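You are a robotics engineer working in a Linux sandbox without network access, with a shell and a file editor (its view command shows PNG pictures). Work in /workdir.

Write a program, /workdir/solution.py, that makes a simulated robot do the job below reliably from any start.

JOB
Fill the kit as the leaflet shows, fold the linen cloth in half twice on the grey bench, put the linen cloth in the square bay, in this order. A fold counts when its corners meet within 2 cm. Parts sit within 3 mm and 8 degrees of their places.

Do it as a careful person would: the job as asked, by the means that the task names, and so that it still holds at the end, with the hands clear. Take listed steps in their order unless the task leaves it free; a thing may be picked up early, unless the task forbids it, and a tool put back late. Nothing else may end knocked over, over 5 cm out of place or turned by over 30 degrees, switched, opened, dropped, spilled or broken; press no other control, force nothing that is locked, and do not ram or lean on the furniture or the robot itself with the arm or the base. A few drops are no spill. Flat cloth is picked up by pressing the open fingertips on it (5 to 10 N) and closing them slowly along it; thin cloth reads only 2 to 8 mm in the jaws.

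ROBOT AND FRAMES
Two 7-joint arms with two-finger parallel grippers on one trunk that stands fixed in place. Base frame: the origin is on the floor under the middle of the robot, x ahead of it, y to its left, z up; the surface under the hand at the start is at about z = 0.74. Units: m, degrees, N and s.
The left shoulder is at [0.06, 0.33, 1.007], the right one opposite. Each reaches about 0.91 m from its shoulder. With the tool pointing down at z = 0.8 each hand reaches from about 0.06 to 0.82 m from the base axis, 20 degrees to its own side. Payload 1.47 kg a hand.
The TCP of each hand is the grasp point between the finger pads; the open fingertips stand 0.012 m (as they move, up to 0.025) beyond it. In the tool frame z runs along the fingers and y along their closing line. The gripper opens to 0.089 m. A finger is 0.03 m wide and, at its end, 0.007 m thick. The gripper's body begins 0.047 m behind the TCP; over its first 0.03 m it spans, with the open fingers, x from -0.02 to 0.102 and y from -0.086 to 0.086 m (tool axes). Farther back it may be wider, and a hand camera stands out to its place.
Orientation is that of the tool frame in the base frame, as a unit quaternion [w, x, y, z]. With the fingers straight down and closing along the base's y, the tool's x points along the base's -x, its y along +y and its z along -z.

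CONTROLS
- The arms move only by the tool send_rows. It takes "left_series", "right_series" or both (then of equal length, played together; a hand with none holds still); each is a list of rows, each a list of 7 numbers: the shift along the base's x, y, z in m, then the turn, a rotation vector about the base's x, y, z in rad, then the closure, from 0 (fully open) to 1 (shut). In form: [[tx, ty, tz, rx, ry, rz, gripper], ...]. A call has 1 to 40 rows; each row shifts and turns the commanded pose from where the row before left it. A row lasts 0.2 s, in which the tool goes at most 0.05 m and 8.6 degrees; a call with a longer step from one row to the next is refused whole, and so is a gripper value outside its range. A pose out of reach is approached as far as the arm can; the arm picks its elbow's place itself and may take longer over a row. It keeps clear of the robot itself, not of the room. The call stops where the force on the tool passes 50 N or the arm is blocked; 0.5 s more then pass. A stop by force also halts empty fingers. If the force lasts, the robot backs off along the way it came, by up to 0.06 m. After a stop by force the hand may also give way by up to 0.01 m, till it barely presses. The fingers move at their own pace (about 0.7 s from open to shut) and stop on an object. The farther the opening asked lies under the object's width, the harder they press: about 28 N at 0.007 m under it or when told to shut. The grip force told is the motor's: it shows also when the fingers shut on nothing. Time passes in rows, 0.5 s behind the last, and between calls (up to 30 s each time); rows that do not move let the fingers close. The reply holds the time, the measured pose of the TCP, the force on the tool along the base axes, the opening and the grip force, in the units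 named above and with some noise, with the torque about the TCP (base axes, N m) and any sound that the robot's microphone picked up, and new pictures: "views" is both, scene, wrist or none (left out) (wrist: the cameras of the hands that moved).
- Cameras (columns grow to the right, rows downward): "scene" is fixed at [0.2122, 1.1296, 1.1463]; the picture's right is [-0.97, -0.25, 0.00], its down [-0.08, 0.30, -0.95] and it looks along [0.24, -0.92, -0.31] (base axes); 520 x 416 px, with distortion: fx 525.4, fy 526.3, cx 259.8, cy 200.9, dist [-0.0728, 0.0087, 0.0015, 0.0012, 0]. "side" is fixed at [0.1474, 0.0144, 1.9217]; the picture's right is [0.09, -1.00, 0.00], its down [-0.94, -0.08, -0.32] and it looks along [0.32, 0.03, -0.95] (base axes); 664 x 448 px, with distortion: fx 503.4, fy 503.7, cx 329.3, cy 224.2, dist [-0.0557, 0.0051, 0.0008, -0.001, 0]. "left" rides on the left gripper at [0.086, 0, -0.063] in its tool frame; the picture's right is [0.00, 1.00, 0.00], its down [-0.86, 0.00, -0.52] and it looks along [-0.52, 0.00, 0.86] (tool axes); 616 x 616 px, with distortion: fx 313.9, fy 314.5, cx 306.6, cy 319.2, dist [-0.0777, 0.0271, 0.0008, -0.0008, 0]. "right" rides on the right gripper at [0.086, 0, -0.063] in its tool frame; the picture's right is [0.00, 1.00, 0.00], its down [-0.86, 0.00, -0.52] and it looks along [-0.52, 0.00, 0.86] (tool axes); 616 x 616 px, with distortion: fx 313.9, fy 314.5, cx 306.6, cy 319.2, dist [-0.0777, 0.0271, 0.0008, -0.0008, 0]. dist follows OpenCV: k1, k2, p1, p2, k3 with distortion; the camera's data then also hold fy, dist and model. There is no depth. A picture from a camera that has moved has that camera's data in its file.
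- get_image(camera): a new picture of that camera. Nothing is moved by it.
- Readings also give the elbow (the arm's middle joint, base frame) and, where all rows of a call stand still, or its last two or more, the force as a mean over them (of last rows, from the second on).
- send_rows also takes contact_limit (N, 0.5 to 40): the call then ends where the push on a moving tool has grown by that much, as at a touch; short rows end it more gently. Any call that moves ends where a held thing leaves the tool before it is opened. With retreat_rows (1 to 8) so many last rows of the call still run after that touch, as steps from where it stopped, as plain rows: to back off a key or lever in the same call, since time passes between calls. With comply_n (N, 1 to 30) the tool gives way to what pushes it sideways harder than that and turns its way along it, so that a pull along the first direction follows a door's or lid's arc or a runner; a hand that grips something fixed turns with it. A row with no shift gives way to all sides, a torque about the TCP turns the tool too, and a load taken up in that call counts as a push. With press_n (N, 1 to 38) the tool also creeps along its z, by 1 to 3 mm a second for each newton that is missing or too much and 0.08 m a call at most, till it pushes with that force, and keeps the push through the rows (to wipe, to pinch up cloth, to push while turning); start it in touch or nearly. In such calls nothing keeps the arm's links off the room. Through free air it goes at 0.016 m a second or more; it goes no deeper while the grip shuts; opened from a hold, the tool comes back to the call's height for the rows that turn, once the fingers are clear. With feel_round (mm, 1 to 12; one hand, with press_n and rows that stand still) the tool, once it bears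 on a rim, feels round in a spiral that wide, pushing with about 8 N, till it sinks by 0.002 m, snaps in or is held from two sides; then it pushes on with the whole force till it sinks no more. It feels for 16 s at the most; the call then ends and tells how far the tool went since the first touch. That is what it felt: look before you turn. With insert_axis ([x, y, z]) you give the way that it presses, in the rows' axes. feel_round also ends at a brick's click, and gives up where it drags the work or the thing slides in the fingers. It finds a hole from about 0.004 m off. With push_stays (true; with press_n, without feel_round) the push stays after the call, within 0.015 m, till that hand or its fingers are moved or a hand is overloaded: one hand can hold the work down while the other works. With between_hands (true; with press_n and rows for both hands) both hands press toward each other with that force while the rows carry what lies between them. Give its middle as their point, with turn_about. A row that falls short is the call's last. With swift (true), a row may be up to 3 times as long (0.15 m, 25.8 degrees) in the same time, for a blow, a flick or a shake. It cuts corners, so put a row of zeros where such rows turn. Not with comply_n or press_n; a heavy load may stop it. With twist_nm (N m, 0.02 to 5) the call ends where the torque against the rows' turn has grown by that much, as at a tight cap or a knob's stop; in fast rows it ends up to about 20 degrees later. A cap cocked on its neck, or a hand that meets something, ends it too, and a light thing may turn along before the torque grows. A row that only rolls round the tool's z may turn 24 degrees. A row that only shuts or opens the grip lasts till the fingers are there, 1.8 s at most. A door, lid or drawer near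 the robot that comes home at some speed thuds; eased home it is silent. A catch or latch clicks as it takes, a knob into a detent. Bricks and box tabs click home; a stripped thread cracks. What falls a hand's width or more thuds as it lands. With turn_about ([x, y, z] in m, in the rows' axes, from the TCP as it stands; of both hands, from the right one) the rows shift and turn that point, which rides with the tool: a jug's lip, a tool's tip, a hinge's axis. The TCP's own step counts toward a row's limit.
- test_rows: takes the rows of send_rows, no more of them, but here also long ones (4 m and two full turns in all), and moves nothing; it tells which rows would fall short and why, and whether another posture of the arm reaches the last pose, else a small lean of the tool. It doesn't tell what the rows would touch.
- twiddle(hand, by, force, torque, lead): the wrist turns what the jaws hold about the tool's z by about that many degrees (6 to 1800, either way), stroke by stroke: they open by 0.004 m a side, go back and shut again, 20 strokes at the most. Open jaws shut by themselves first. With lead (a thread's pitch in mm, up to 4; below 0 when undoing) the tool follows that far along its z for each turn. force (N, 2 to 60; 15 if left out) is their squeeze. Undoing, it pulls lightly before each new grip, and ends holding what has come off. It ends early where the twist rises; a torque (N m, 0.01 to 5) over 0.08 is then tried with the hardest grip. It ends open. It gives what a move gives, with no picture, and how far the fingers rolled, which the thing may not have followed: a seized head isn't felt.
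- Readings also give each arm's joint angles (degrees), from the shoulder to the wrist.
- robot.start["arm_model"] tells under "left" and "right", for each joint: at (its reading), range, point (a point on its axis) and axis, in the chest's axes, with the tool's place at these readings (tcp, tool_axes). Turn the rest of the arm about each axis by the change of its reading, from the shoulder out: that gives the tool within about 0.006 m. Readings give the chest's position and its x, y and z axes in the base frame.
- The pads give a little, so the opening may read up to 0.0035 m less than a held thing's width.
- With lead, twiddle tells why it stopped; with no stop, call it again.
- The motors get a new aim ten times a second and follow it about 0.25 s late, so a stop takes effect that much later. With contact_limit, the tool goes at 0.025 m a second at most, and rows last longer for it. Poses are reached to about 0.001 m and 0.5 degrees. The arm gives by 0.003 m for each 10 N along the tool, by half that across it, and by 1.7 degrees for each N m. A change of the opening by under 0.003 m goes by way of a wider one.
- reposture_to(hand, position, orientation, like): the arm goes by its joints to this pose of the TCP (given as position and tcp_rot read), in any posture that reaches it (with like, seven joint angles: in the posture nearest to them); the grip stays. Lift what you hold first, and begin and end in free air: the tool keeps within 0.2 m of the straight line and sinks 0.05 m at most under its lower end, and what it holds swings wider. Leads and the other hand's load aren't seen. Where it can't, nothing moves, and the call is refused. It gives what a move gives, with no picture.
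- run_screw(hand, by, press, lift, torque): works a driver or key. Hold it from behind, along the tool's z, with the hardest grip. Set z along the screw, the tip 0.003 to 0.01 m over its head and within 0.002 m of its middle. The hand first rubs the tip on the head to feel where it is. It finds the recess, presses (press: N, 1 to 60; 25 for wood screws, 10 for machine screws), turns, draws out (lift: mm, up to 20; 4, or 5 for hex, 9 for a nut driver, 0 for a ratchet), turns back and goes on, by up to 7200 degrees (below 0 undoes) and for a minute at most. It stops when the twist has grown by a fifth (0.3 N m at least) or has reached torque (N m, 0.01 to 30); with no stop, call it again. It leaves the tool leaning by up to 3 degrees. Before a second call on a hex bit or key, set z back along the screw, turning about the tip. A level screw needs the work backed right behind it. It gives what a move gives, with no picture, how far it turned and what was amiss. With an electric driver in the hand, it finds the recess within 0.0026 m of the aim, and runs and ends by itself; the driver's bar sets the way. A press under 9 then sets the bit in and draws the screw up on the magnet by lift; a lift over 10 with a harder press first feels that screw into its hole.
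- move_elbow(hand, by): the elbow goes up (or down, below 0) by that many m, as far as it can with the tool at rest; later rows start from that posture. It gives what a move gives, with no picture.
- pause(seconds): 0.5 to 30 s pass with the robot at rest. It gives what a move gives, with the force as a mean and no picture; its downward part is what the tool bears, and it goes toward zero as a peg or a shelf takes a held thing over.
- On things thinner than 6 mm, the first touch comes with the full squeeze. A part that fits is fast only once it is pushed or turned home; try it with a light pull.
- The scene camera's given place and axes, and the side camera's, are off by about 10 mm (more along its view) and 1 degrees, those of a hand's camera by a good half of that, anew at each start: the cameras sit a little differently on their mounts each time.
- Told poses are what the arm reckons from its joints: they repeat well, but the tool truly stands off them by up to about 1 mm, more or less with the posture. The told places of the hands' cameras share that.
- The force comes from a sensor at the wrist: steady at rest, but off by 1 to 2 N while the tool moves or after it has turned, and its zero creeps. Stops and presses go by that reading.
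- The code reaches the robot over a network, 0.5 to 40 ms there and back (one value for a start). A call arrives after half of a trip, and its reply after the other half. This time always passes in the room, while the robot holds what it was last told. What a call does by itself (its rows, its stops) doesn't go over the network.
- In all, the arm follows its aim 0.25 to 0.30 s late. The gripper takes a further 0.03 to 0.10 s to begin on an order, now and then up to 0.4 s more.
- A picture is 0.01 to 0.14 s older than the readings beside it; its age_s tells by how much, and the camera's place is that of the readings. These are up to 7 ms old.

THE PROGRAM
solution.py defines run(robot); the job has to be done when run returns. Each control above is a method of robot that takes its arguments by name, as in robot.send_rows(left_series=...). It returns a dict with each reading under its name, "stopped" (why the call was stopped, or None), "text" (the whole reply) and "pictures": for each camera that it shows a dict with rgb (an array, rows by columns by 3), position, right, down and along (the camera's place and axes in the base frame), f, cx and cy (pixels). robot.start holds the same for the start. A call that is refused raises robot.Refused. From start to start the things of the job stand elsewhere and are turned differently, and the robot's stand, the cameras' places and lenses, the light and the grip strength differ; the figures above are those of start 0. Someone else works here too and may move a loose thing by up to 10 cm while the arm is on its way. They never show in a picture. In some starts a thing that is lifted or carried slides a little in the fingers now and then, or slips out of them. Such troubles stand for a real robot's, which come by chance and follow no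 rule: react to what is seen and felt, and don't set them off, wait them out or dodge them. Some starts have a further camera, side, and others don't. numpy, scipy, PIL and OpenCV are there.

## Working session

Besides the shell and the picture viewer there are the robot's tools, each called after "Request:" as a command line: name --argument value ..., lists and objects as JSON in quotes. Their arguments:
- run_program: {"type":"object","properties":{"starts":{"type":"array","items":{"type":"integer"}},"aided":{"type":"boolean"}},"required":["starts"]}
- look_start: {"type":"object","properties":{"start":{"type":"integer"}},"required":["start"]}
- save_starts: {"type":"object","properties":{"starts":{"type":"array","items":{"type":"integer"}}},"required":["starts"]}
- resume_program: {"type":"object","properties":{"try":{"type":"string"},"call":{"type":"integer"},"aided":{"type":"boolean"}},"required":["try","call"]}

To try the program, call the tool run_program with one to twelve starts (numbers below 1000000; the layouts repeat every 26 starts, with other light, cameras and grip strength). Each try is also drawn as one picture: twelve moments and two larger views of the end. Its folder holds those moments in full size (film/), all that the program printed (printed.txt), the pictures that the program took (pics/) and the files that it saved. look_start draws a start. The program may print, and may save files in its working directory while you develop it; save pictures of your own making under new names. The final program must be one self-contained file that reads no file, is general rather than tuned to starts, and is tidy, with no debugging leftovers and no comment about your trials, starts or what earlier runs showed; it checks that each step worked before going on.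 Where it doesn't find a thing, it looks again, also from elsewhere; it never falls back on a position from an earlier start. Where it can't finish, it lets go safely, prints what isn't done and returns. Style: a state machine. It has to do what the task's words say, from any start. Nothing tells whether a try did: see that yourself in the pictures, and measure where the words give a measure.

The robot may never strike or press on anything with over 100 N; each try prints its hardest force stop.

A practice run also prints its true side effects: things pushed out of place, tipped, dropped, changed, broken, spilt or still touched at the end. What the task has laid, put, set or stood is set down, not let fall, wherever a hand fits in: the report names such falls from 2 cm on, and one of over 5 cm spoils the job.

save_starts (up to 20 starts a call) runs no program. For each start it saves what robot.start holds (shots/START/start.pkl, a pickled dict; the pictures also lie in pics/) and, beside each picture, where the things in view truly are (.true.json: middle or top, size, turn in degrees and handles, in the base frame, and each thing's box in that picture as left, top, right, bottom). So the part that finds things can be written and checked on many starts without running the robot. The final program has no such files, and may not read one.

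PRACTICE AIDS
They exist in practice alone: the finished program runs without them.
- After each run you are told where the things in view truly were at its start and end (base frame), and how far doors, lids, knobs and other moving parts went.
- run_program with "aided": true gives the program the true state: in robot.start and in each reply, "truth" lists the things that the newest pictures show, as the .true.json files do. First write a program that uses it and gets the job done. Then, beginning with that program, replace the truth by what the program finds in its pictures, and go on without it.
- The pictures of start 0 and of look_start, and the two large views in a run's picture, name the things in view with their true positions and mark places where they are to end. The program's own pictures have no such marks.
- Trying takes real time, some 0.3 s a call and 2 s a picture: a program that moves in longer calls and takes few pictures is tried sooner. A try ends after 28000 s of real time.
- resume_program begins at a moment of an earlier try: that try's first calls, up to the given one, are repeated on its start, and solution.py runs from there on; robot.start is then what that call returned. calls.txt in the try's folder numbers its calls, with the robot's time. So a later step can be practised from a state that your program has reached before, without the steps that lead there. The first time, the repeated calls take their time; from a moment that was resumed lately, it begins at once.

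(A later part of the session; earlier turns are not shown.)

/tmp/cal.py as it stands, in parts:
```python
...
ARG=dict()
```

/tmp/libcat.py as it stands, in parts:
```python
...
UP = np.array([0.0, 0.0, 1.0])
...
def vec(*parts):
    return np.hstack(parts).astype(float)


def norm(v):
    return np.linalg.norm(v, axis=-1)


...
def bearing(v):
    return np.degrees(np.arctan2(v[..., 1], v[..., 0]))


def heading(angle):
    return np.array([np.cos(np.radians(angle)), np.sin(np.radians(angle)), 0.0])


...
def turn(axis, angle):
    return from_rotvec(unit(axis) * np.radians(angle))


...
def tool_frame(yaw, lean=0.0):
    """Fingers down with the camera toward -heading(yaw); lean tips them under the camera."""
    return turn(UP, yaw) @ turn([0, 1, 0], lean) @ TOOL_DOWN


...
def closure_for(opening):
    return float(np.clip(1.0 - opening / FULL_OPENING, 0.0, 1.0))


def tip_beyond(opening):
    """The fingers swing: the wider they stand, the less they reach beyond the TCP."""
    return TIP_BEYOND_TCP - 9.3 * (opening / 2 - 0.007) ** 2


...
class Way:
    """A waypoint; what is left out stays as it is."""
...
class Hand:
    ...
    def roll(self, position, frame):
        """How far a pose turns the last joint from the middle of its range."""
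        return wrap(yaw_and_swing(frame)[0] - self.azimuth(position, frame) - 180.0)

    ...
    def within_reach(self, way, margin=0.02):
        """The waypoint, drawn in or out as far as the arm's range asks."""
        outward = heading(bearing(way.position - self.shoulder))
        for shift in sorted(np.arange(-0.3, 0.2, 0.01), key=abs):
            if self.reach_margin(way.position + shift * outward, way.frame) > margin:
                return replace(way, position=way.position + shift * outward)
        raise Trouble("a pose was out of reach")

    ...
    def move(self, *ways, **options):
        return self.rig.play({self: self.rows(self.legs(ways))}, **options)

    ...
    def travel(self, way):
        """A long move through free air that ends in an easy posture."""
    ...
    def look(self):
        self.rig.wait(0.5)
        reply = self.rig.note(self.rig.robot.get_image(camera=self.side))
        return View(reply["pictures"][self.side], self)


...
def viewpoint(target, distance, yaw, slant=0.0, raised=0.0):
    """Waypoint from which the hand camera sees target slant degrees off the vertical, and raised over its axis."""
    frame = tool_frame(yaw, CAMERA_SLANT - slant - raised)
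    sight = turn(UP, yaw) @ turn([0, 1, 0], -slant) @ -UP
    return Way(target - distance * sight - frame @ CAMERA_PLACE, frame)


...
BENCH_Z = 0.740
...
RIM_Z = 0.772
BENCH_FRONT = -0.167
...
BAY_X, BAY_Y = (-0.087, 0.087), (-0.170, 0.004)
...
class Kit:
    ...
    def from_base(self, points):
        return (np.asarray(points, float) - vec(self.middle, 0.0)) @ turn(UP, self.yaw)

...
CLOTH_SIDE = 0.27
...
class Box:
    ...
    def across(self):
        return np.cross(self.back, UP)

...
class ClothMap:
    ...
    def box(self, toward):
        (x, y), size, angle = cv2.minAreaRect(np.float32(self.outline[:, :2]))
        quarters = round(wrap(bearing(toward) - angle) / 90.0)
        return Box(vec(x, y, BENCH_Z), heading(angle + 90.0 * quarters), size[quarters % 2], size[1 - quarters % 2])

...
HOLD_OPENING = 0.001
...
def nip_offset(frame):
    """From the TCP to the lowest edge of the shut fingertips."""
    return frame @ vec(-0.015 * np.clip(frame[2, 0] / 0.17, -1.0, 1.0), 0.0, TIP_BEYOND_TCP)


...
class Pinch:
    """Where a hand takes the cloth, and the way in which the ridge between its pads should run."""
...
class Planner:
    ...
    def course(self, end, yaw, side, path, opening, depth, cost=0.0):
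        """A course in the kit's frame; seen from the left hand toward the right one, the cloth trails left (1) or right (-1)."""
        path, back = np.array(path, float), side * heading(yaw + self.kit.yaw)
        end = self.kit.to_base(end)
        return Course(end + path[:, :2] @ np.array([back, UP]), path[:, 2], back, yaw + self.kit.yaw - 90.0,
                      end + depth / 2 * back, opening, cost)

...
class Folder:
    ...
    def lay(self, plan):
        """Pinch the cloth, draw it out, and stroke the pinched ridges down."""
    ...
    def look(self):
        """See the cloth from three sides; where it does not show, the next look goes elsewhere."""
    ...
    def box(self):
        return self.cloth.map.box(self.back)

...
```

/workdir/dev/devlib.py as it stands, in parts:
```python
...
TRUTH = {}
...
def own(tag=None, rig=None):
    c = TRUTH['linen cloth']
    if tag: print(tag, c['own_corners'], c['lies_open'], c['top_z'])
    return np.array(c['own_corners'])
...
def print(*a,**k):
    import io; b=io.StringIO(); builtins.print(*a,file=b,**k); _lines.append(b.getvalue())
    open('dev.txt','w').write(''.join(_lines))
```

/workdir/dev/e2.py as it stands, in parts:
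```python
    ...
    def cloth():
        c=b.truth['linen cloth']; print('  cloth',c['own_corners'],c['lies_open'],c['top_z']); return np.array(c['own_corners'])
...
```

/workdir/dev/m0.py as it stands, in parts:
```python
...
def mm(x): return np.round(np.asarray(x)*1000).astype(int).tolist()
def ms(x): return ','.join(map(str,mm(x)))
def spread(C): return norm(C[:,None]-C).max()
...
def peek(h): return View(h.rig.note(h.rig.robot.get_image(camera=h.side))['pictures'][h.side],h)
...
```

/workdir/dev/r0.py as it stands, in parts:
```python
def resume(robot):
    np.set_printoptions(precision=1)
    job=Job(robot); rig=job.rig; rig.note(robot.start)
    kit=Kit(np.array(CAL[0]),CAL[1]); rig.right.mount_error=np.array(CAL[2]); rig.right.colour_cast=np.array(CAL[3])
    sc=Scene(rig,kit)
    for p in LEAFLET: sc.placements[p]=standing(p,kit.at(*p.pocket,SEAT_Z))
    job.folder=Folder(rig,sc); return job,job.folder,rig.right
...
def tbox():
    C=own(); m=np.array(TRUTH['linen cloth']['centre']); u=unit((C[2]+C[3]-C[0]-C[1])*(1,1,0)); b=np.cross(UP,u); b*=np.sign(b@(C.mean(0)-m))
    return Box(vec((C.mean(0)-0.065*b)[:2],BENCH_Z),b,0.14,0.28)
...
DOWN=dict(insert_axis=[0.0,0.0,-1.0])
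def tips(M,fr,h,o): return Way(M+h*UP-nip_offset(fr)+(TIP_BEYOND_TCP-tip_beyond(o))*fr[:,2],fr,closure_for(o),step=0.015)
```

Request:
resume_program --try "081_start9" --call 199 --aided true

```text
start 9: the program ran to its end; ended at 425 s after 18 calls; force stops 0; side effects: linen is still touched; picture: runs/084_start9/film.png
truly, at the start (base frame, m): green gel jar middle [0.651, 0.492, 0.754], turned 44.0 degrees; blue gel jar middle [0.413, 0.466, 0.754], turned -13.0 degrees; pink gel jar middle [0.481, 0.483, 0.754], turned -7.0 degrees; purple gel jar middle [0.57, 0.443, 0.754], turned -101.0 degrees; beige gel jar middle [0.49, 0.396, 0.766], turned 14.0 degrees; ring mould middle [0.457, 0.261, 0.763], turned -83.0 degrees; mixing beaker middle [0.661, 0.248, 0.772], turned 88.0 degrees; gloss bottle middle [0.402, 0.246, 0.779], turned 158.0 degrees; yellow tint bottle middle [0.717, 0.451, 0.775], turned 44.0 degrees; red tint bottle middle [0.743, 0.387, 0.787], turned -98.0 degrees; small resin bottle middle [0.529, 0.298, 0.799], turned -138.0 degrees; linen cloth middle [0.578, -0.391, 0.759], its own corners [[0.606, -0.505, 0.741], [0.592, -0.412, 0.741], [0.563, -0.293, 0.741], [0.476, -0.424, 0.741]], 26% lying open; grey bench top [0.785, 0.155, 0.74], turned -90.0 degrees; square bay top [0.562, -0.056, 0.757], turned -90.0 degrees; class kit middle [0.562, 0.027, 0.762], turned -90.0 degrees; kit board middle [0.68, 0.125, 0.75], turned -90.0 degrees
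truly, at the end (base frame, m): green gel jar middle [0.651, 0.492, 0.754], turned 44.0 degrees; blue gel jar middle [0.413, 0.466, 0.754], turned -13.0 degrees; pink gel jar middle [0.481, 0.483, 0.754], turned -7.0 degrees; purple gel jar middle [0.57, 0.443, 0.754], turned -101.0 degrees; beige gel jar middle [0.49, 0.396, 0.766], turned 14.0 degrees; ring mould middle [0.457, 0.261, 0.763], turned -83.0 degrees; mixing beaker middle [0.661, 0.248, 0.772], turned 88.0 degrees; gloss bottle middle [0.402, 0.246, 0.779], turned 158.0 degrees; yellow tint bottle middle [0.717, 0.451, 0.775], turned 44.0 degrees; red tint bottle middle [0.743, 0.387, 0.787], turned -98.0 degrees; small resin bottle middle [0.529, 0.298, 0.799], turned -138.0 degrees; linen cloth middle [0.559, -0.069, 0.764], its own corners [[0.49, -0.12, 0.762], [0.498, -0.123, 0.763], [0.49, -0.13, 0.758], [0.501, -0.144, 0.777]], 26% lying open; square bay top [0.562, -0.056, 0.757], turned -90.0 degrees; class kit middle [0.562, 0.027, 0.762], turned -90.0 degrees; kit board middle [0.68, 0.125, 0.75], turned -90.0 degrees; class kit leaflet middle [0.844, 0.125, 0.885], turned -90.0 degrees
```

```bash
cd /workdir && ./exn 1 1: 4 380
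```

```text
runs/084_start9/
  a0.27 156x137 f0.91 PACKET S29 b -9,-6,-3,18 s 4,-4,5,-5 z 7,7,0,3
{}
  at 40.4 S29 b -9,-6,-3,18 s 4,-4,5,-5 z 7,7,0,3 top 27
  shut 2.0 S29 b -9,-6,-3,18 s 3,-4,5,-5 z 7,7,0,3 top 28
  up 2.0 S29 b -9,-6,-3,18 s 4,-4,6,-6 z 6,7,0,3 top 55
  ! 425.4 ['right hand out of reach, approached as far as the arm can: row 28 (row 28: the arm is stretched; short by 0.007 m and 0.0 degrees)']
00, in run
    job,F,R=resume(robot); F.back=heading(-90); F.last_seen=F.kit.at(0,-0.41,BENCH_Z); F.look(); print(ARG); regrip(F,R,**ARG)
                                                                                                             ~~~~~~^^^^^^^^^^^
  File "solution.py", line 2394, in regrip
    R.move(*w); show('down',R,back,FLOOR_Z)
    ~~~~~~^^^^
  File "solution.py", line 283, in move
    return self.rig.play({self: self.rows(self.legs(ways))}, **options)
           ~~~~~~~~~~~~~^^^^^^^^^^^^^^^^^^^^^^^^^^^^^^^^^^^^^^^^^^^^^^^
  File "solution.py", line 364, in play
    raise Trouble(reply["stopped"] or "a pose was out of reach")
<run_path>.Trouble: a pose was out of reach

09:44:54
```

```bash
cd /workdir && ls -dt runs/*/ | head -2
```

```text
runs/084_start9/
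runs/083_start9/
```

View /workdir/v/a.png

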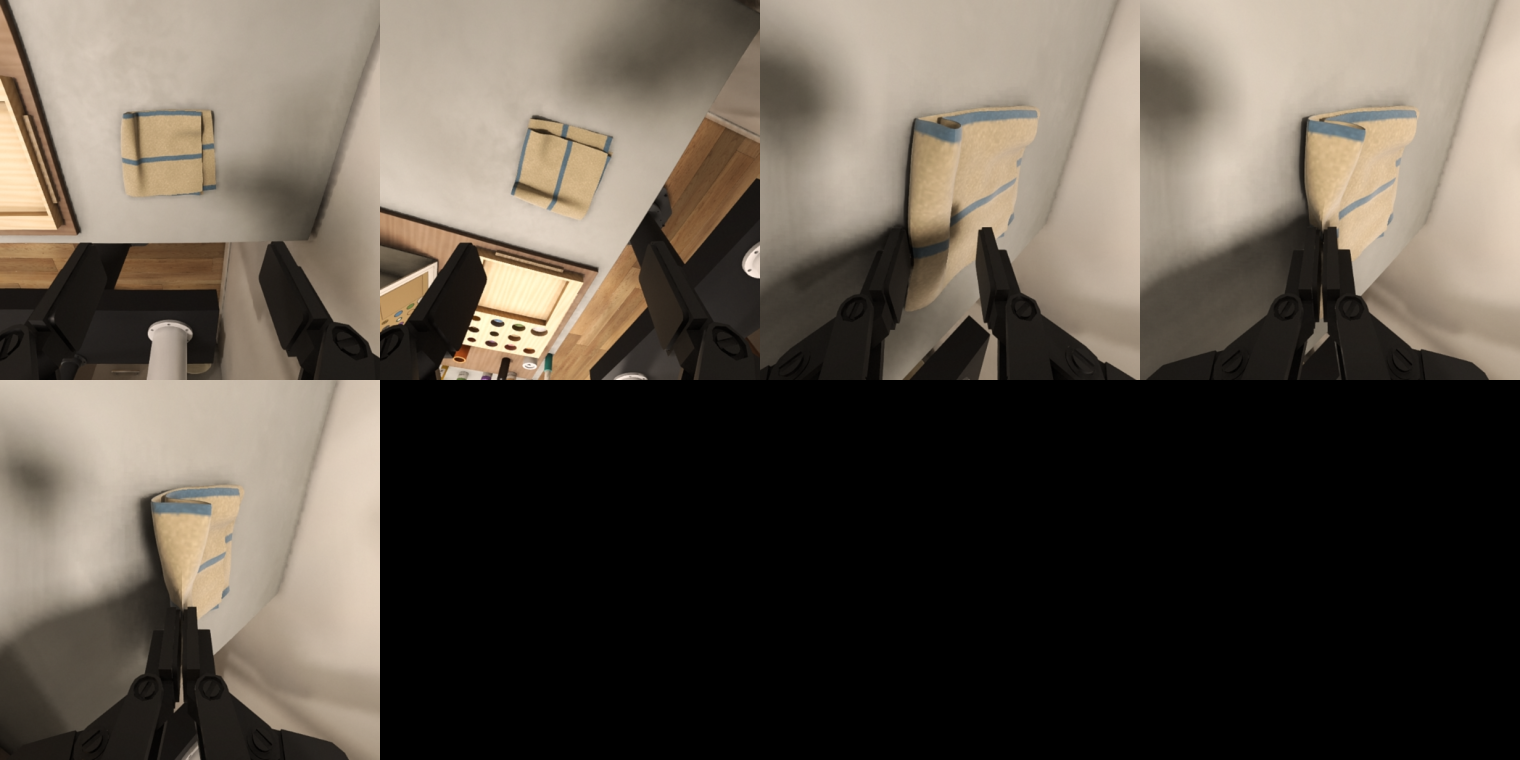

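```bash
cd /workdir && ./rs 075_start9 dev/r4.py "ARG=dict(shift=-0.03,up=0);LAY={}"
```

```text
(no output)
```

Request:
resume_program --try "075_start9" --call 155 --aided true

```text
start 9: the program ran to its end; ended at 364 s after 17 calls; force stops 0; side effects: none; picture: runs/085_start9/film.png
truly, at the start (base frame, m): green gel jar middle [0.651, 0.492, 0.754], turned 44.0 degrees; blue gel jar middle [0.413, 0.466, 0.754], turned -13.0 degrees; pink gel jar middle [0.481, 0.483, 0.754], turned -7.0 degrees; purple gel jar middle [0.57, 0.443, 0.754], turned -101.0 degrees; beige gel jar middle [0.49, 0.396, 0.766], turned 14.0 degrees; ring mould middle [0.457, 0.261, 0.763], turned -83.0 degrees; mixing beaker middle [0.661, 0.248, 0.772], turned 88.0 degrees; gloss bottle middle [0.402, 0.246, 0.779], turned 158.0 degrees; yellow tint bottle middle [0.717, 0.451, 0.775], turned 44.0 degrees; red tint bottle middle [0.743, 0.387, 0.787], turned -98.0 degrees; small resin bottle middle [0.529, 0.298, 0.799], turned -138.0 degrees; linen cloth middle [0.578, -0.391, 0.759], its own corners [[0.606, -0.505, 0.741], [0.592, -0.412, 0.741], [0.563, -0.293, 0.741], [0.476, -0.424, 0.741]], 26% lying open; grey bench top [0.785, 0.155, 0.74], turned -90.0 degrees; square bay top [0.562, -0.056, 0.757], turned -90.0 degrees; class kit middle [0.562, 0.027, 0.762], turned -90.0 degrees; kit board middle [0.68, 0.125, 0.75], turned -90.0 degrees
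truly, at the end (base frame, m): green gel jar middle [0.651, 0.492, 0.754], turned 44.0 degrees; blue gel jar middle [0.413, 0.466, 0.754], turned -13.0 degrees; pink gel jar middle [0.481, 0.483, 0.754], turned -7.0 degrees; purple gel jar middle [0.57, 0.443, 0.754], turned -101.0 degrees; beige gel jar middle [0.49, 0.396, 0.766], turned 14.0 degrees; ring mould middle [0.457, 0.261, 0.763], turned -83.0 degrees; mixing beaker middle [0.661, 0.248, 0.772], turned 88.0 degrees; gloss bottle middle [0.402, 0.246, 0.779], turned 158.0 degrees; yellow tint bottle middle [0.717, 0.451, 0.775], turned 44.0 degrees; red tint bottle middle [0.743, 0.387, 0.787], turned -98.0 degrees; small resin bottle middle [0.529, 0.298, 0.799], turned -138.0 degrees; linen cloth middle [0.541, -0.351, 0.747], its own corners [[0.489, -0.418, 0.743], [0.492, -0.415, 0.744], [0.511, -0.415, 0.741], [0.52, -0.452, 0.746]], 26% lying open; square bay top [0.562, -0.056, 0.757], turned -90.0 degrees; class kit middle [0.562, 0.027, 0.762], turned -90.0 degrees
```

```bash
cd /workdir && cat > dev/r6.py <<'F'
def show(tag,R,u,v,o=None):
    peek(R); C=own()-(0 if o is None else o); print(f'  {tag} {R.opening*1000:.1f} al',ms(C@u),'ac',ms(C@v),'z',ms(own()[:,2]-0.741),'top',mm(TRUTH['linen cloth']['top_z']-0.74))
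def pad_pose(P,fr,o):
    """TCP pose with the lower pad's edge at P"""
    return P-fr@vec(0,-np.sign(fr[2,1])*o/2,tip_beyond(o))
def hump(F,R,box,u,inset=0.02,to=0.04,force=8.0,shift=0.0,op=0.088):
    C=own(); end=box.middle+np.sort((C-box.middle)@-u)[2:].mean()*-u; M=end+inset*u+shift*box.back
    fr=min([tool_frame(bearing(u)+s) for s in (0,180)],key=lambda f:abs(R.roll(M,f)))
    R.move(Way(vec(R.position[:2],max(R.position[2],0.85))),Way(M+0.1*UP,fr,closure_for(op)),tips(M,fr,0.006,op))
    R.move(Way(rows=8),Way(closure=closure_for(to),rows=int((op-to)/0.003)),Way(rows=2),press_n=force,**DOWN); show('gath',R,u,box.back,box.middle)
    R.move(Way(R.position+0.012*UP,rows=2),Way(R.position+0.012*UP,closure=closure_for(to+0.02),rows=2),Way(R.position+0.06*UP,step=0.02))
    return end+shift*box.back
def flatpinch(F,R,box,u,E,tilt=45,op=0.05,depth=0.012):
    fr=turn(np.cross(u,UP),tilt)@min([tool_frame(bearing(u)+s) for s in (90,-90)],key=lambda f:abs(R.roll(E,f)))
    at=pad_pose(E+depth*u+(0.001+0.0075*np.sin(np.radians(tilt)))*UP,fr,op)
    R.travel(Way(at-0.04*u+0.12*UP,fr))
    R.move(Way(at-0.035*u+0.02*UP,closure=closure_for(op),step=0.02)); show('before',R,u,box.back,box.middle)
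    R.move(Way(at-0.02*u,step=0.01),Way(at,step=0.005),Way(rows=2)); show('at',R,u,box.back,box.middle)
    R.move(Way(at+0.005*u,closure=1.0,rows=12),Way(rows=3)); show('shut',R,u,box.back,box.middle)
    R.move(Way(R.position+0.06*UP+0.02*u,step=0.01),Way(rows=3)); show('up',R,u,box.back,box.middle)
@guarded
def run(robot):
    job,F,R=resume(robot); peek(R); box=tbox(); u=box.across*np.sign(box.across[1]); print(ARG); show('flat',R,u,box.back,box.middle)
    E=hump(F,R,box,u,**ARG)
    R.travel(R.within_reach(viewpoint(E,0.17,90,55,12))); show('hump',R,u,box.back,box.middle)
    flatpinch(F,R,box,u,E,**LAY)
F
./rs 075_start9 dev/r6.py "ARG=dict();LAY={}"
```

```text
(no output)
```

Request:
resume_program --try "075_start9" --call 155 --aided true

```text
start 9: the program ran to its end; ended at 335 s after 7 calls; force stops 0; side effects: none; picture: runs/086_start9/film.png
truly, at the start (base frame, m): green gel jar middle [0.651, 0.492, 0.754], turned 44.0 degrees; blue gel jar middle [0.413, 0.466, 0.754], turned -13.0 degrees; pink gel jar middle [0.481, 0.483, 0.754], turned -7.0 degrees; purple gel jar middle [0.57, 0.443, 0.754], turned -101.0 degrees; beige gel jar middle [0.49, 0.396, 0.766], turned 14.0 degrees; ring mould middle [0.457, 0.261, 0.763], turned -83.0 degrees; mixing beaker middle [0.661, 0.248, 0.772], turned 88.0 degrees; gloss bottle middle [0.402, 0.246, 0.779], turned 158.0 degrees; yellow tint bottle middle [0.717, 0.451, 0.775], turned 44.0 degrees; red tint bottle middle [0.743, 0.387, 0.787], turned -98.0 degrees; small resin bottle middle [0.529, 0.298, 0.799], turned -138.0 degrees; linen cloth middle [0.578, -0.391, 0.759], its own corners [[0.606, -0.505, 0.741], [0.592, -0.412, 0.741], [0.563, -0.293, 0.741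], [0.476, -0.424, 0.741]], 26% lying open; grey bench top [0.785, 0.155, 0.74], turned -90.0 degrees; square bay top [0.562, -0.056, 0.757], turned -90.0 degrees; class kit middle [0.562, 0.027, 0.762], turned -90.0 degrees; kit board middle [0.68, 0.125, 0.75], turned -90.0 degrees
truly, at the end (base frame, m): green gel jar middle [0.651, 0.492, 0.754], turned 44.0 degrees; blue gel jar middle [0.413, 0.466, 0.754], turned -13.0 degrees; pink gel jar middle [0.481, 0.483, 0.754], turned -7.0 degrees; purple gel jar middle [0.57, 0.443, 0.754], turned -101.0 degrees; beige gel jar middle [0.49, 0.396, 0.766], turned 14.0 degrees; ring mould middle [0.457, 0.261, 0.763], turned -83.0 degrees; mixing beaker middle [0.661, 0.248, 0.772], turned 88.0 degrees; gloss bottle middle [0.402, 0.246, 0.779], turned 158.0 degrees; yellow tint bottle middle [0.717, 0.451, 0.775], turned 44.0 degrees; red tint bottle middle [0.743, 0.387, 0.787], turned -98.0 degrees; small resin bottle middle [0.529, 0.298, 0.799], turned -138.0 degrees; linen cloth middle [0.495, -0.333, 0.743], its own corners [[0.447, -0.471, 0.742], [0.448, -0.472, 0.743], [0.425, -0.201, 0.744], [0.426, -0.198, 0.741]], 49% lying open; square bay top [0.562, -0.056, 0.757], turned -90.0 degrees
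```

```bash
cd /workdir && ./exn 2 1: 4 380
```

```text
runs/085_start9/
{'shift': -0.03, 'up': 0}
  gath 29.6 L -96,-95,94,97 d 48,45,49,48 top 29
  shut 5.2 L -88,-86,82,96 d 44,42,42,46 top 35
  hang 4.4 z 89,85,94,127 d 74,72,54,47 side -11,-17,30,-8
  down S46 b -8,-9,-10,26 s 14,12,-8,-17 z 2,4,0,6
  free S46 b -7,-10,-10,27 s 14,11,-8,-17 z 2,3,0,5 top 24
runs/086_start9/
{}
  flat 88.8 al -137,-138,136,140 ac 67,63,66,64 z 2,2,3,0 top 14
  gath 40.0 al -138,-138,129,133 ac 41,37,68,68 z 3,3,3,0 top 28
  ! 334.8 ['the right wrist leant on something, up to 23 N', 'stopped (right hand): the arm was blocked; the commanded pose is now the measured one']
Traceback (most recent call last):
  File "solution.py", line 2317, in g
    try: f(robot)
         ~^^^^^^^
  File "solution.py", line 2399, in run
    R.travel(R.within_reach(viewpoint(E,0.17,90,55,12))); show('hump',R,u,box.back,box.middle)
    ~~~~~~~~^^^^^^^^^^^^^^^^^^^^^^^^^^^^^^^^^^^^^^^^^^^^
  File "solution.py", line 311, in travel
    raise Trouble(reply["stopped"])
<run_path>.Trouble: stopped (right hand): the arm was blocked; the commanded pose is now the measured one

10:14:05
```

```bash
cd /workdir && cat > dev/r7.py <<'F'
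def show(tag,R,u,v,o):
    peek(R); C=own()-o; print(f'  {tag} {R.opening*1000:.1f} al',ms(C@u),'ac',ms(C@v),'z',ms(own()[:,2]-0.741),'top',mm(TRUTH['linen cloth']['top_z']-0.74),f'S{spread(C)*1000:.0f}')
def pinpush(F,R,box,u,pin=0.03,out=0.012,tilt=3.0,force=8.0,shift=0.0,tilt2=None):
    C=own(); end=box.middle+np.sort((C-box.middle)@-u)[2:].mean()*-u; P=end+pin*u+shift*box.back; op=pin+out
    f0=min([tool_frame(bearing(u)+s) for s in (90,-90)],key=lambda f:abs(R.roll(P,f))); fr=turn(np.cross(u,UP),tilt)@f0
    M=P-op/2*u
    R.move(Way(vec(R.position[:2],max(R.position[2],0.85))),Way(M+0.1*UP,fr,closure_for(op)),tips(M,fr,0.006,op))
    R.move(Way(rows=8),Way(R.position+(op/2-0.002)*u,closure=closure_for(HOLD_OPENING),rows=int(op/0.003)),Way(rows=3),press_n=force,**DOWN); show('shut',R,u,box.back,box.middle)
    return P,f0
def pageturn(F,R,box,u,P,f0,tilt=20,high=0.09,over=0.0,low=0.012,op=0.04):
    L=(box.middle-P)@u; ways=[]
    for a in (20,45,70,90,110,135,160,180):
        p=P+(L-L*np.cos(np.radians(a))+over*a/180)*u+(high*np.sin(np.radians(a))+low*a/180)*UP
        f=turn(np.cross(-u,UP),tilt*(a-60)/120)@f0; ways.append(Way(p-nip_offset(f),f,step=0.01))
    R.move(*ways[:4],Way(rows=2)); show('high',R,u,box.back,box.middle)
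    R.move(*ways[4:],Way(rows=2)); show('down',R,u,box.back,box.middle)
    R.move(Way(R.position+op/2*u,closure=closure_for(op),rows=6),Way(rows=2),Way(R.position+(op/2+0.02)*u+0.05*UP,step=0.008))
    R.move(R.within_reach(viewpoint(box.middle+0.07*u,0.2,-180,10,12))); R.move(Way(closure=0.0),Way(rows=2)); show('free',R,u,box.back,box.middle)
@guarded
def run(robot):
    job,F,R=resume(robot); peek(R); box=tbox(); u=-box.across*np.sign(box.across[1]); print(ARG,LAY); show('flat',R,u,box.back,box.middle)
    P,f0=pinpush(F,R,box,u,**ARG); pageturn(F,R,box,u,P,f0,**LAY)
F
./rs 075_start9 dev/r7.py "ARG=dict();LAY={}"
```

```text
(no output)
```

Request:
resume_program --try "075_start9" --call 155 --aided true

```text
start 9: the program ran to its end; ended at 344 s after 13 calls; force stops 0; side effects: none; picture: runs/087_start9/film.png
truly, at the start (base frame, m): green gel jar middle [0.651, 0.492, 0.754], turned 44.0 degrees; blue gel jar middle [0.413, 0.466, 0.754], turned -13.0 degrees; pink gel jar middle [0.481, 0.483, 0.754], turned -7.0 degrees; purple gel jar middle [0.57, 0.443, 0.754], turned -101.0 degrees; beige gel jar middle [0.49, 0.396, 0.766], turned 14.0 degrees; ring mould middle [0.457, 0.261, 0.763], turned -83.0 degrees; mixing beaker middle [0.661, 0.248, 0.772], turned 88.0 degrees; gloss bottle middle [0.402, 0.246, 0.779], turned 158.0 degrees; yellow tint bottle middle [0.717, 0.451, 0.775], turned 44.0 degrees; red tint bottle middle [0.743, 0.387, 0.787], turned -98.0 degrees; small resin bottle middle [0.529, 0.298, 0.799], turned -138.0 degrees; linen cloth middle [0.578, -0.391, 0.759], its own corners [[0.606, -0.505, 0.741], [0.592, -0.412, 0.741], [0.563, -0.293, 0.741], [0.476, -0.424, 0.741]], 26% lying open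; grey bench top [0.785, 0.155, 0.74], turned -90.0 degrees; square bay top [0.562, -0.056, 0.757], turned -90.0 degrees; class kit middle [0.562, 0.027, 0.762], turned -90.0 degrees; kit board middle [0.68, 0.125, 0.75], turned -90.0 degrees
truly, at the end (base frame, m): green gel jar middle [0.651, 0.492, 0.754], turned 44.0 degrees; blue gel jar middle [0.413, 0.466, 0.754], turned -13.0 degrees; pink gel jar middle [0.481, 0.483, 0.754], turned -7.0 degrees; purple gel jar middle [0.57, 0.443, 0.754], turned -101.0 degrees; beige gel jar middle [0.49, 0.396, 0.766], turned 14.0 degrees; ring mould middle [0.457, 0.261, 0.763], turned -83.0 degrees; mixing beaker middle [0.661, 0.248, 0.772], turned 88.0 degrees; gloss bottle middle [0.402, 0.246, 0.779], turned 158.0 degrees; yellow tint bottle middle [0.717, 0.451, 0.775], turned 44.0 degrees; red tint bottle middle [0.743, 0.387, 0.787], turned -98.0 degrees; small resin bottle middle [0.529, 0.298, 0.799], turned -138.0 degrees; linen cloth middle [0.49, -0.404, 0.745], its own corners [[0.429, -0.491, 0.742], [0.432, -0.49, 0.743], [0.461, -0.501, 0.744], [0.404, -0.346, 0.746]], 34% lying open; square bay top [0.562, -0.056, 0.757], turned -90.0 degrees
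```

```bash
cd /workdir && ./exn 1 2: 4 380
```

```text
runs/087_start9/
{} {}
  flat 88.8 al 137,138,-136,-140 ac 67,63,66,64 z 2,2,3,0 top 14 S277
  shut 2.0 al 134,135,-128,-126 ac 68,65,39,29 z 2,2,7,9 top 23 S264
  high 2.0 al 134,135,-8,-131 ac 68,65,49,54 z 2,2,109,23 top 110 S267
  down 2.0 al 134,135,138,-8 ac 68,65,40,88 z 2,2,18,2 top 34 S154
  free 88.8 al 160,160,171,15 ac 68,65,37,91 z 1,2,3,5 top 28 S165
10:16:59
```

View /workdir/v/a.png

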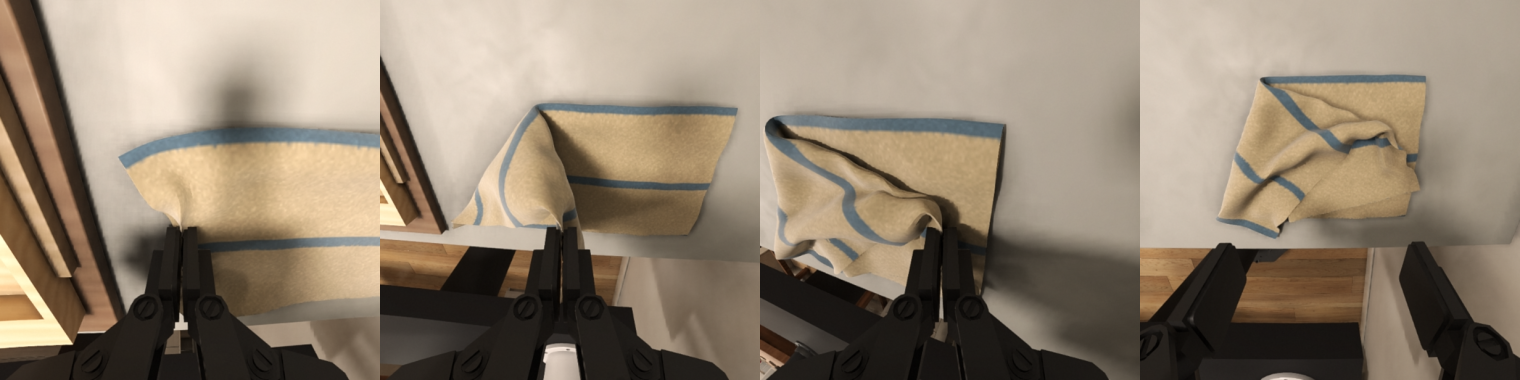

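```bash
cd /workdir && cat > dev/r6.py <<'F'
def show(tag,R,u,v,o):
    peek(R); C=own()-o; print(f'  {tag} {R.opening*1000:.1f} al',ms(C@u),'ac',ms(C@v),'z',ms(own()[:,2]-0.741),'top',mm(TRUTH['linen cloth']['top_z']-0.74),f'S{spread(C)*1000:.0f}')
def pad_pose(P,fr,o):
    """TCP pose with the lower pad's edge at P"""
    return P-fr@vec(0,-np.sign(fr[2,1])*o/2,tip_beyond(o))
def pull(R,box,u,by,op=0.088):
    M=box.middle+0.10*u; fr=min([tool_frame(bearing(u)+s) for s in (0,180)],key=lambda f:abs(R.roll(M,f)))
    R.move(Way(vec(R.position[:2],max(R.position[2],0.85))),Way(M+0.1*UP,fr,closure_for(op)),tips(M,fr,0.006,op))
    R.move(Way(rows=8),Way(R.position+by*u,step=0.004),Way(rows=2),press_n=6.0,**DOWN); R.move(Way(R.position+0.05*UP,step=0.02))
    box.middle=box.middle+by*u
def hump(F,R,box,u,inset=0.02,to=0.05,force=8.0,shift=0.0,op=0.088):
    C=own(); end=box.middle+np.sort((C-box.middle)@-u)[2:].mean()*-u; M=end+inset*u+shift*box.back
    fr=min([tool_frame(bearing(u)+s) for s in (0,180)],key=lambda f:abs(R.roll(M,f)))
    R.move(Way(M+0.06*UP,fr,closure_for(op)),tips(M,fr,0.006,op))
    R.move(Way(rows=8),Way(closure=closure_for(to),rows=int((op-to)/0.003)),Way(rows=2),press_n=force,**DOWN); show('gath',R,u,box.back,box.middle)
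    R.move(Way(R.position+0.012*UP,rows=2),Way(R.position+0.06*UP,step=0.02))
    return end+shift*box.back
def flatpinch(F,R,box,u,E,tilt=40,op=0.05,depth=0.012,ahead=0.0):
    f0=min([tool_frame(bearing(u)+s) for s in (90,-90)],key=lambda f:abs(R.roll(E,f))); fr=turn(np.cross(u,UP),tilt)@f0
    at=pad_pose(E+depth*u+(0.001+0.0075*np.sin(np.radians(tilt)))*UP,fr,op)
    R.travel(Way(at-0.03*u+0.1*UP,fr))
    R.move(Way(at-0.022*u+0.02*UP,closure=closure_for(op),step=0.02)); show('before',R,u,box.back,box.middle)
    R.move(Way(at-0.02*u,step=0.01),Way(at,step=0.005),Way(rows=2)); show('at',R,u,box.back,box.middle)
    R.move(Way(at+ahead*u,closure=1.0,rows=12),Way(rows=3)); show('shut',R,u,box.back,box.middle)
    return f0,tilt
def pageturn(F,R,box,u,f0,tilt0,tilt=20,high=0.105,reach=0.112,low=0.012,op=0.04):
    nip=R.position+nip_offset(R.frame); L=(box.middle-nip)@u; ways=[]; P=vec(nip[:2],BENCH_Z); h0=nip[2]-BENCH_Z
    for a in (25,45,70,90,110,135,160,180):
        s=a/180; r=L+(reach-L)*s
        p=P+(L-r*np.cos(np.radians(a)))*u+(high*np.sin(np.radians(a))+low*s+h0*(1-s)**3)*UP
        f=turn(np.cross(u,UP),tilt0*(1-s)-tilt*s)@f0; ways.append(Way(p-nip_offset(f),f,step=0.01))
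    R.move(*ways[:4],Way(rows=2)); show('high',R,u,box.back,box.middle)
    R.move(*ways[4:],Way(rows=2)); show('down',R,u,box.back,box.middle)
    p=R.position+op/2*R.frame[:,1]*np.sign(R.frame[2,1])*-1
    R.move(Way(closure=closure_for(op),rows=6),Way(rows=2),Way(R.position+0.02*u+0.02*UP,step=0.008),Way(R.position+0.03*u+0.06*UP,step=0.01))
    R.move(R.within_reach(viewpoint(box.middle+0.07*u,0.2,-180,10,12))); R.move(Way(closure=0.0),Way(rows=2)); show('free',R,u,box.back,box.middle)
@guarded
def run(robot):
    job,F,R=resume(robot); peek(R); box=tbox(); u=-box.across*np.sign(box.across[1]); print(ARG); show('flat',R,u,box.back,box.middle)
    pull(R,box,u,0.035); show('pulled',R,u,box.back,box.middle)
    E=hump(F,R,box,u,**ARG.get('hump',{}))
    f0,t=flatpinch(F,R,box,u,E,**ARG.get('pinch',{})); pageturn(F,R,box,u,f0,t,**ARG.get('turn',{}))
F
./rs 075_start9 dev/r6.py "ARG=dict()"
```

```text
(no output)
```

Request:
resume_program --try "075_start9" --call 155 --aided true

```text
start 9: the program ran to its end; ended at 345 s after 10 calls; force stops 0; side effects: none; picture: runs/088_start9/film.png
truly, at the start (base frame, m): green gel jar middle [0.651, 0.492, 0.754], turned 44.0 degrees; blue gel jar middle [0.413, 0.466, 0.754], turned -13.0 degrees; pink gel jar middle [0.481, 0.483, 0.754], turned -7.0 degrees; purple gel jar middle [0.57, 0.443, 0.754], turned -101.0 degrees; beige gel jar middle [0.49, 0.396, 0.766], turned 14.0 degrees; ring mould middle [0.457, 0.261, 0.763], turned -83.0 degrees; mixing beaker middle [0.661, 0.248, 0.772], turned 88.0 degrees; gloss bottle middle [0.402, 0.246, 0.779], turned 158.0 degrees; yellow tint bottle middle [0.717, 0.451, 0.775], turned 44.0 degrees; red tint bottle middle [0.743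, 0.387, 0.787], turned -98.0 degrees; small resin bottle middle [0.529, 0.298, 0.799], turned -138.0 degrees; linen cloth middle [0.578, -0.391, 0.759], its own corners [[0.606, -0.505, 0.741], [0.592, -0.412, 0.741], [0.563, -0.293, 0.741], [0.476, -0.424, 0.741]], 26% lying open; grey bench top [0.785, 0.155, 0.74], turned -90.0 degrees; square bay top [0.562, -0.056, 0.757], turned -90.0 degrees; class kit middle [0.562, 0.027, 0.762], turned -90.0 degrees; kit board middle [0.68, 0.125, 0.75], turned -90.0 degrees
truly, at the end (base frame, m): green gel jar middle [0.651, 0.492, 0.754], turned 44.0 degrees; blue gel jar middle [0.413, 0.466, 0.754], turned -13.0 degrees; pink gel jar middle [0.481, 0.483, 0.754], turned -7.0 degrees; purple gel jar middle [0.57, 0.443, 0.754], turned -101.0 degrees; beige gel jar middle [0.49, 0.396, 0.766], turned 14.0 degrees; ring mould middle [0.457, 0.261, 0.763], turned -83.0 degrees; mixing beaker middle [0.661, 0.248, 0.772], turned 88.0 degrees; gloss bottle middle [0.402, 0.246, 0.779], turned 158.0 degrees; yellow tint bottle middle [0.717, 0.451, 0.775], turned 44.0 degrees; red tint bottle middle [0.743, 0.387, 0.787], turned -98.0 degrees; small resin bottle middle [0.529, 0.298, 0.799], turned -138.0 degrees; linen cloth middle [0.494, -0.361, 0.742], its own corners [[0.432, -0.498, 0.743], [0.435, -0.498, 0.743], [0.432, -0.226, 0.743], [0.43, -0.224, 0.741]], 50% lying open; square bay top [0.562, -0.056, 0.757], turned -90.0 degrees; class kit middle [0.562, 0.027, 0.762], turned -90.0 degrees; kit board middle [0.68, 0.125, 0.75], turned -90.0 degrees
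```

```bash
cd /workdir && ./exn 1 2: 4 380
```

```text
runs/088_start9/
{}
  flat 88.8 al 137,138,-136,-140 ac 67,63,66,64 z 2,2,3,0 top 14 S277
  pulled 88.8 al 138,137,-137,-140 ac 66,63,70,69 z 2,2,3,0 top 11 S277
  gath 50.8 al 133,133,-137,-141 ac 65,62,47,49 z 2,2,6,0 top 27 S274
  ! 345.0 ['stopped in row 5 (right hand): the held thing left the tool; the commanded pose is now the measured one']
^^^^^^
  File "solution.py", line 2415, in run
    E=hump(F,R,box,u,**ARG.get('hump',{}))
  File "solution.py", line 2390, in hump
    R.move(Way(R.position+0.012*UP,rows=2),Way(R.position+0.06*UP,step=0.02))
    ~~~~~~^^^^^^^^^^^^^^^^^^^^^^^^^^^^^^^^^^^^^^^^^^^^^^^^^^^^^^^^^^^^^^^^^^^
  File "solution.py", line 283, in move
    return self.rig.play({self: self.rows(self.legs(ways))}, **options)
           ~~~~~~~~~~~~~^^^^^^^^^^^^^^^^^^^^^^^^^^^^^^^^^^^^^^^^^^^^^^^
  File "solution.py", line 364, in play
    raise Trouble(reply["stopped"] or "a pose was out of reach")
<run_path>.Trouble: stopped in row 5 (right hand): the held thing left the tool; the commanded pose is now the measured one

10:19:20
```

View /workdir/v/a.png

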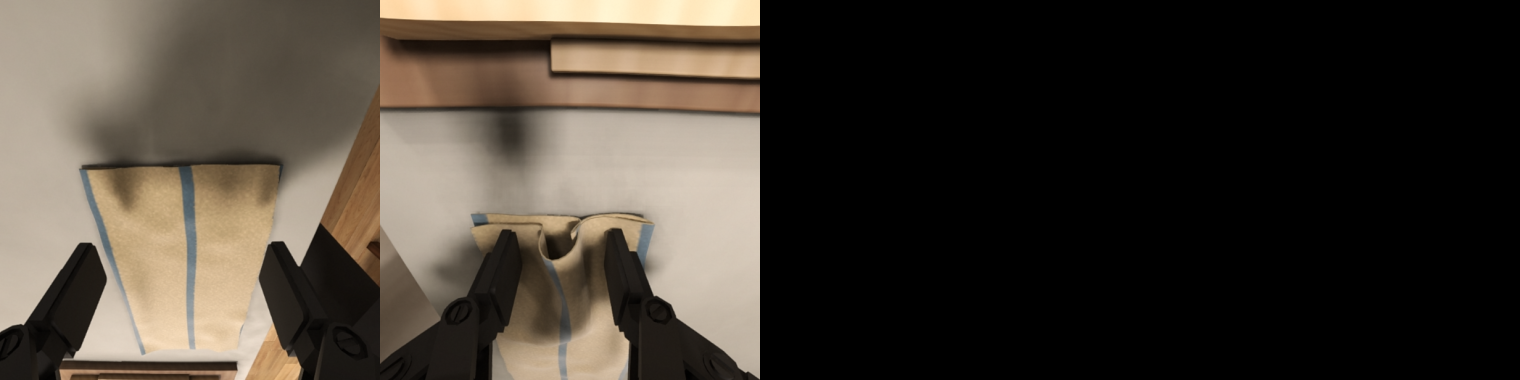

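```bash
cd /workdir && grep -v "^  ! " runs/075_start9/dev.txt | cut -c1-150; sed -n 120,160p runs/075_start9/calls.txt | awk '{printf "%s:%s:%s ", $1,$2,substr($4,1,4)}'; sed -n 120,231p src/d_kit.py
```

```text
CAL ([0.56245, 0.02735], 0.043, [0.00415, 0.00107, 0.00271, 0.00531, 0.0008, 0.00682], [-0.092, 0.009])
  a0.22 204x153 f0.51 p0.95/c2:2 S0.85/c3:1 S0.77/c0:3 p0.76/c2:78
36 open_cloth
  a0.22 226x125 f0.57 p0.91/c2:2 S0.87/c0:1 S0.82/c3:1 p0.55/c1:44
64 open_cloth
OPEN_CLOTH: the cloth is not in the fingers
98 recover_cloth
FIND_CLOTH: the cloth lies at the edge of the pictures
  a0.24 214x132 f0.63 S0.94/c0:3 p0.88/c2:3 S0.85/c3:2 p0.65/c1:47
136 open_cloth
   c3.7 b-168 n6 180,0,42>180,15,42 0,0,0>0,0,0 [1.6, 1.6, 2.0]
  a1.00 279x276 f0.95 skew 9 true 15 err [11, 8, 1, 15] gap [7, 8, 2, 3]
214 square_cloth
  a1.00 274x276 f0.96 skew -9 true 2 err [7, 6, 5, 16] gap [3, 6, 1, 6]
250 fold_once
   c1.1 b-180 n6 180,0,30>180,0,30 0,0,0>0,0,0 [2.0, 2.0]
  a0.51 141x280 f0.95 along [0, 4] back [4, -1] z [2, 2, 3, 0]
316 fold_twice
  packet 148x144 [2.7] 3.2 SPREAD 36 back [96, 89, 97, 125] side [67, 66, 85, 65] z [8, 7, 0, 4]
  bay False 70x187 f0.42 [47, -95] [117, 92] FINAL 36 x [59, 51, 67, 87] y [-62, -61, -78, -60] z [9, 7, 1, 3]
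END 377
120:242.8:get_ 121:245.4:send 122:246.4:paus 123:246.4:get_ 124:249.1:send 125:250.1:paus 126:250.1:get_ 127:252.1:send 128:254.0:send 129:255.2:send 130:257.4:repo 131:260.9:send 132:262.0:paus 133:262.0:get_ 134:264.0:send 135:270.4:send 136:273.0:send 137:284.2:send 138:289.6:send 139:294.6:send 140:299.6:send 141:300.7:send 142:302.9:repo 143:305.1:send 144:306.1:send 145:307.6:repo 146:308.7:paus 147:308.7:get_ 148:311.3:send 149:312.4:paus 150:312.4:get_ 151:315.0:send 152:316.0:paus 153:316.1:get_ 154:317.4:send 155:320.4:send 156:321.4:paus 157:321.4:get_ 158:323.4:send 159:335.4:send 160:337.2:send 
        return np.select([within(BAY_X, BAY_Y, -margin), within(KIT_X, KIT_Y, margin),
                          within(RAIL_X, KIT_Y, margin + 0.008), within(BOARD_X, BOARD_Y, margin)],
                         [FLOOR_Z, RIM_Z, RAIL_Z, BOARD_Z], BENCH_Z)


def level_grid(xs, ys, z):
    """Points of a level, laid out like an image with x along its rows' index."""
    x, y = np.meshgrid(xs, ys, indexing="ij")
    return np.stack([x, y, np.full_like(x, z)], -1)


def circle(count):
    angles = np.arange(count) * 2 * np.pi / count
    return np.column_stack([np.cos(angles), np.sin(angles), np.zeros(count)])


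def match_pockets(view, parts, around, radius):
    """Best match of the pockets' pattern near a place: its score, the kit and the level it seems to be at."""
    cell, middle = 0.002, vec(0.0, 0.09, 0.0)
    model = level_grid(np.arange(-52, 53) * cell, np.arange(-39, 40) * cell, 0.0)
    steps = np.arange(-radius - 0.11, radius + 0.11, cell)
    picture, best = tones(view.rgb), (-1.0, None, None)
    for level in RIM_Z + np.arange(-0.015, 0.016, 0.006):
        ground = level_grid(around[0] + steps, around[1] + steps, level)
        flat = view.sample(picture, ground)
        for yaw in range(-12, 13, 4):
            points = model @ turn(UP, yaw) + middle
            pattern = np.full(model.shape, WOOD, np.float32)
            for part in parts:
                pattern[norm(points[..., :2] - part.pocket) < part.pocket_radius] = part.mark
            scores = cv2.matchTemplate(flat, tones(pattern), cv2.TM_CCOEFF_NORMED)
            _, score, _, (column, row) = cv2.minMaxLoc(scores)
            if score > best[0]:
                best = score, Kit((ground[row + 52, column + 39] - turn(UP, yaw) @ middle)[:2], yaw), level
    return best


def rim_pixels(view, parts, kit, level, reach):
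    """Where the pockets' rims show: the pixels, and for each its pocket as x, y and radius."""
    outward, offsets = circle(32), np.arange(-reach, reach + 1e-6, 0.0002)
    pixels, pockets = [], []
    for part in parts:
        centre = vec(part.pocket, level)
        spokes = kit.to_base(centre + outward[:, None] * (part.pocket_radius + offsets)[:, None])
        profiles = view.sample(view.smooth, spokes)
        rise = np.gradient(profiles @ vec(0.5, 0.5, 0.0), axis=1)
        for spoke, slope, profile in zip(spokes, rise, profiles):
            peaks = [i for i in range(1, len(slope) - 1)
                     if slope[i - 1] <= slope[i] > slope[i + 1] and slope[i] > max(1.5, 0.4 * slope.max())]
            if peaks and profile[-1, 0] > 50:
                near = np.clip(slope - 0.6 * slope[peaks[-1]], 0, None) * (abs(np.arange(len(slope)) - peaks[-1]) < 5)
                pixels.append(view.project(near @ spoke / near.sum()))
                pockets.append(vec(part.pocket, part.pocket_radius))
    return np.reshape(pixels, (-1, 2)), np.reshape(pockets, (-1, 3))


def rim_misses(view, kit, pixels, pockets):
    return norm(kit.from_base(view.on_level(pixels, RIM_Z))[:, :2] - pockets[:, :2]) - pockets[:, 2]


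def colour_cast(views, kit):
    """What the light and the camera add to the two colour axes, as the kit's wood tells."""
    wood = kit.to_base(level_grid([-0.054, 0.0, 0.054], np.arange(0.02, 0.16, 0.01), RIM_Z)).reshape(-1, 3)
    return np.median(np.vstack([tones(view.sample(view.rgb, wood)) for view in views]), 0)[1:] - WOOD_HUE


def calibrate(views, around):
    """Fit the kit's place and the camera's mounting error to pictures of the empty pockets."""
    def apply(values):
        for view in views:
            view.calibrate(values[3:])
        return Kit(values[:2], np.degrees(values[2]))

    def misses(values):
        kit = apply(values)
        return 1000.0 * vec(*[rim_misses(view, kit, *rim) for view, rim in zip(views, rims)], values[3:] / 100.0)

    rims = []
    for view in views:
        score, kit, level = match_pockets(view, LEAFLET, around, 0.03)
        if score < 0.55:
            raise Trouble("the kit's pockets do not show")
        rims.append(rim_pixels(view, LEAFLET, kit, level, 0.005))
    values = vec(kit.middle, np.radians(kit.yaw), np.zeros(6))
    for reach in (0.002, 0.002, None):
        values = least_squares(misses, values, loss="soft_l1", f_scale=0.2, x_scale=0.001).x
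        kit = apply(values)
        if reach:
            rims = [rim_pixels(view, LEAFLET, kit, RIM_Z, reach) for view in views]
    if np.median(abs(misses(values))) > 0.5:
        raise Trouble("the pictures of the kit do not agree")
    return apply(values), values[3:]


def pocket_shift(view, parts, kit, hidden):
    """By how much empty pockets stand off their reckoned places; points behind hidden ones are left out."""
    pixels, pockets = rim_pixels(view, parts, kit, RIM_Z, 0.0025)
    mask = view.clear.copy()
    for points in hidden:
        cv2.fillConvexPoly(mask, cv2.convexHull(view.project(points).astype(np.int32)), 0.0)
    shown = sample(cv2.erode(mask, np.ones((9, 9))), pixels) > 0.99
    if shown.sum() < 14:
        return np.zeros(3)

    def misses(shift):
        points = kit.from_base(view.on_level(pixels[shown], RIM_Z + shift[2]) - shift)
        return 1000.0 * vec(norm(points[:, :2] - pockets[shown, :2]) - pockets[shown, 2], shift * (0.2, 0.2, 0.5))

    return least_squares(misses, np.zeros(3), loss="cauchy", f_scale=0.3, x_scale=0.001).x
```

```bash
cd /workdir && cat > dev/r8.py <<'F'
def fold_on_rim(F,over=0.02,endx=0.02):
    box,points=F.box,[]
    for end in (-1.0,1.0):
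        local=(F.cloth.map.outline-box.at(0.0,end))@np.array([box.back,end*box.across]).T
        back=np.median(local[(local[:,0]>0.05)&(abs(local[:,1]+0.03)<0.015),0])-CLOTH_SIDE/2
        across=np.median(local[(abs(local[:,0]-back)<0.02)&(local[:,1]>-0.05),1])-0.012
        points.append(box.at(0.0,end)+back*box.back+across*end*box.across)
    left,right=sorted(points,key=lambda p:norm(p-F.rig.left.shoulder)); span=norm(right-left)
    pinches=[Pinch(h,p,bearing(right-left),0.04,0.02) for h,p in ((F.rig.left,left),(F.rig.right,right))]
    run=endx-BENCH_FRONT+0.03
    path=[(run,0.175,25.0),(run,0.06,25.0),(0.05,0.03,5.0),(0.015,0.015,0.0),(0.0,0.008,0.0),(-0.04,0.008,0.0)]
    c=F.planner.course(vec(endx,BAY_Y[0]+over-0.012-span/2,RIM_Z),0.0,-1,path,0.04,0.115)
    plan=F.planner.plan(pinches,span,[c]); R=plan.carries[1]
    for i,w in enumerate(R.ways): w.position=w.position+(0,1,1,1,1,1)[i]*(vec(0,0.012,0)-(0,0.5,1,1.1,1.15,1.2)[i]*0.032*UP)
    F.lay(plan)
@guarded
def run(robot):
    job,F,R=resume(robot); F.back=heading(180); F.last_seen=F.kit.at(0.0,-0.36,BENCH_Z); F.look()
    fold_on_rim(F,**ARG)
    R.travel(R.within_reach(viewpoint(F.kit.at(-0.04,-0.25,BENCH_Z),0.25,-180,15,12))); R.look(); print(mm(F.kit.from_base(own())-[0,0,0.741]))
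    R.travel(R.within_reach(viewpoint(F.kit.at(-0.04,-0.16,RIM_Z),0.16,-90,55,12))); R.look()
F
./rs 075_start9 dev/r8.py "ARG=dict()"
```

```text
(no output)
```

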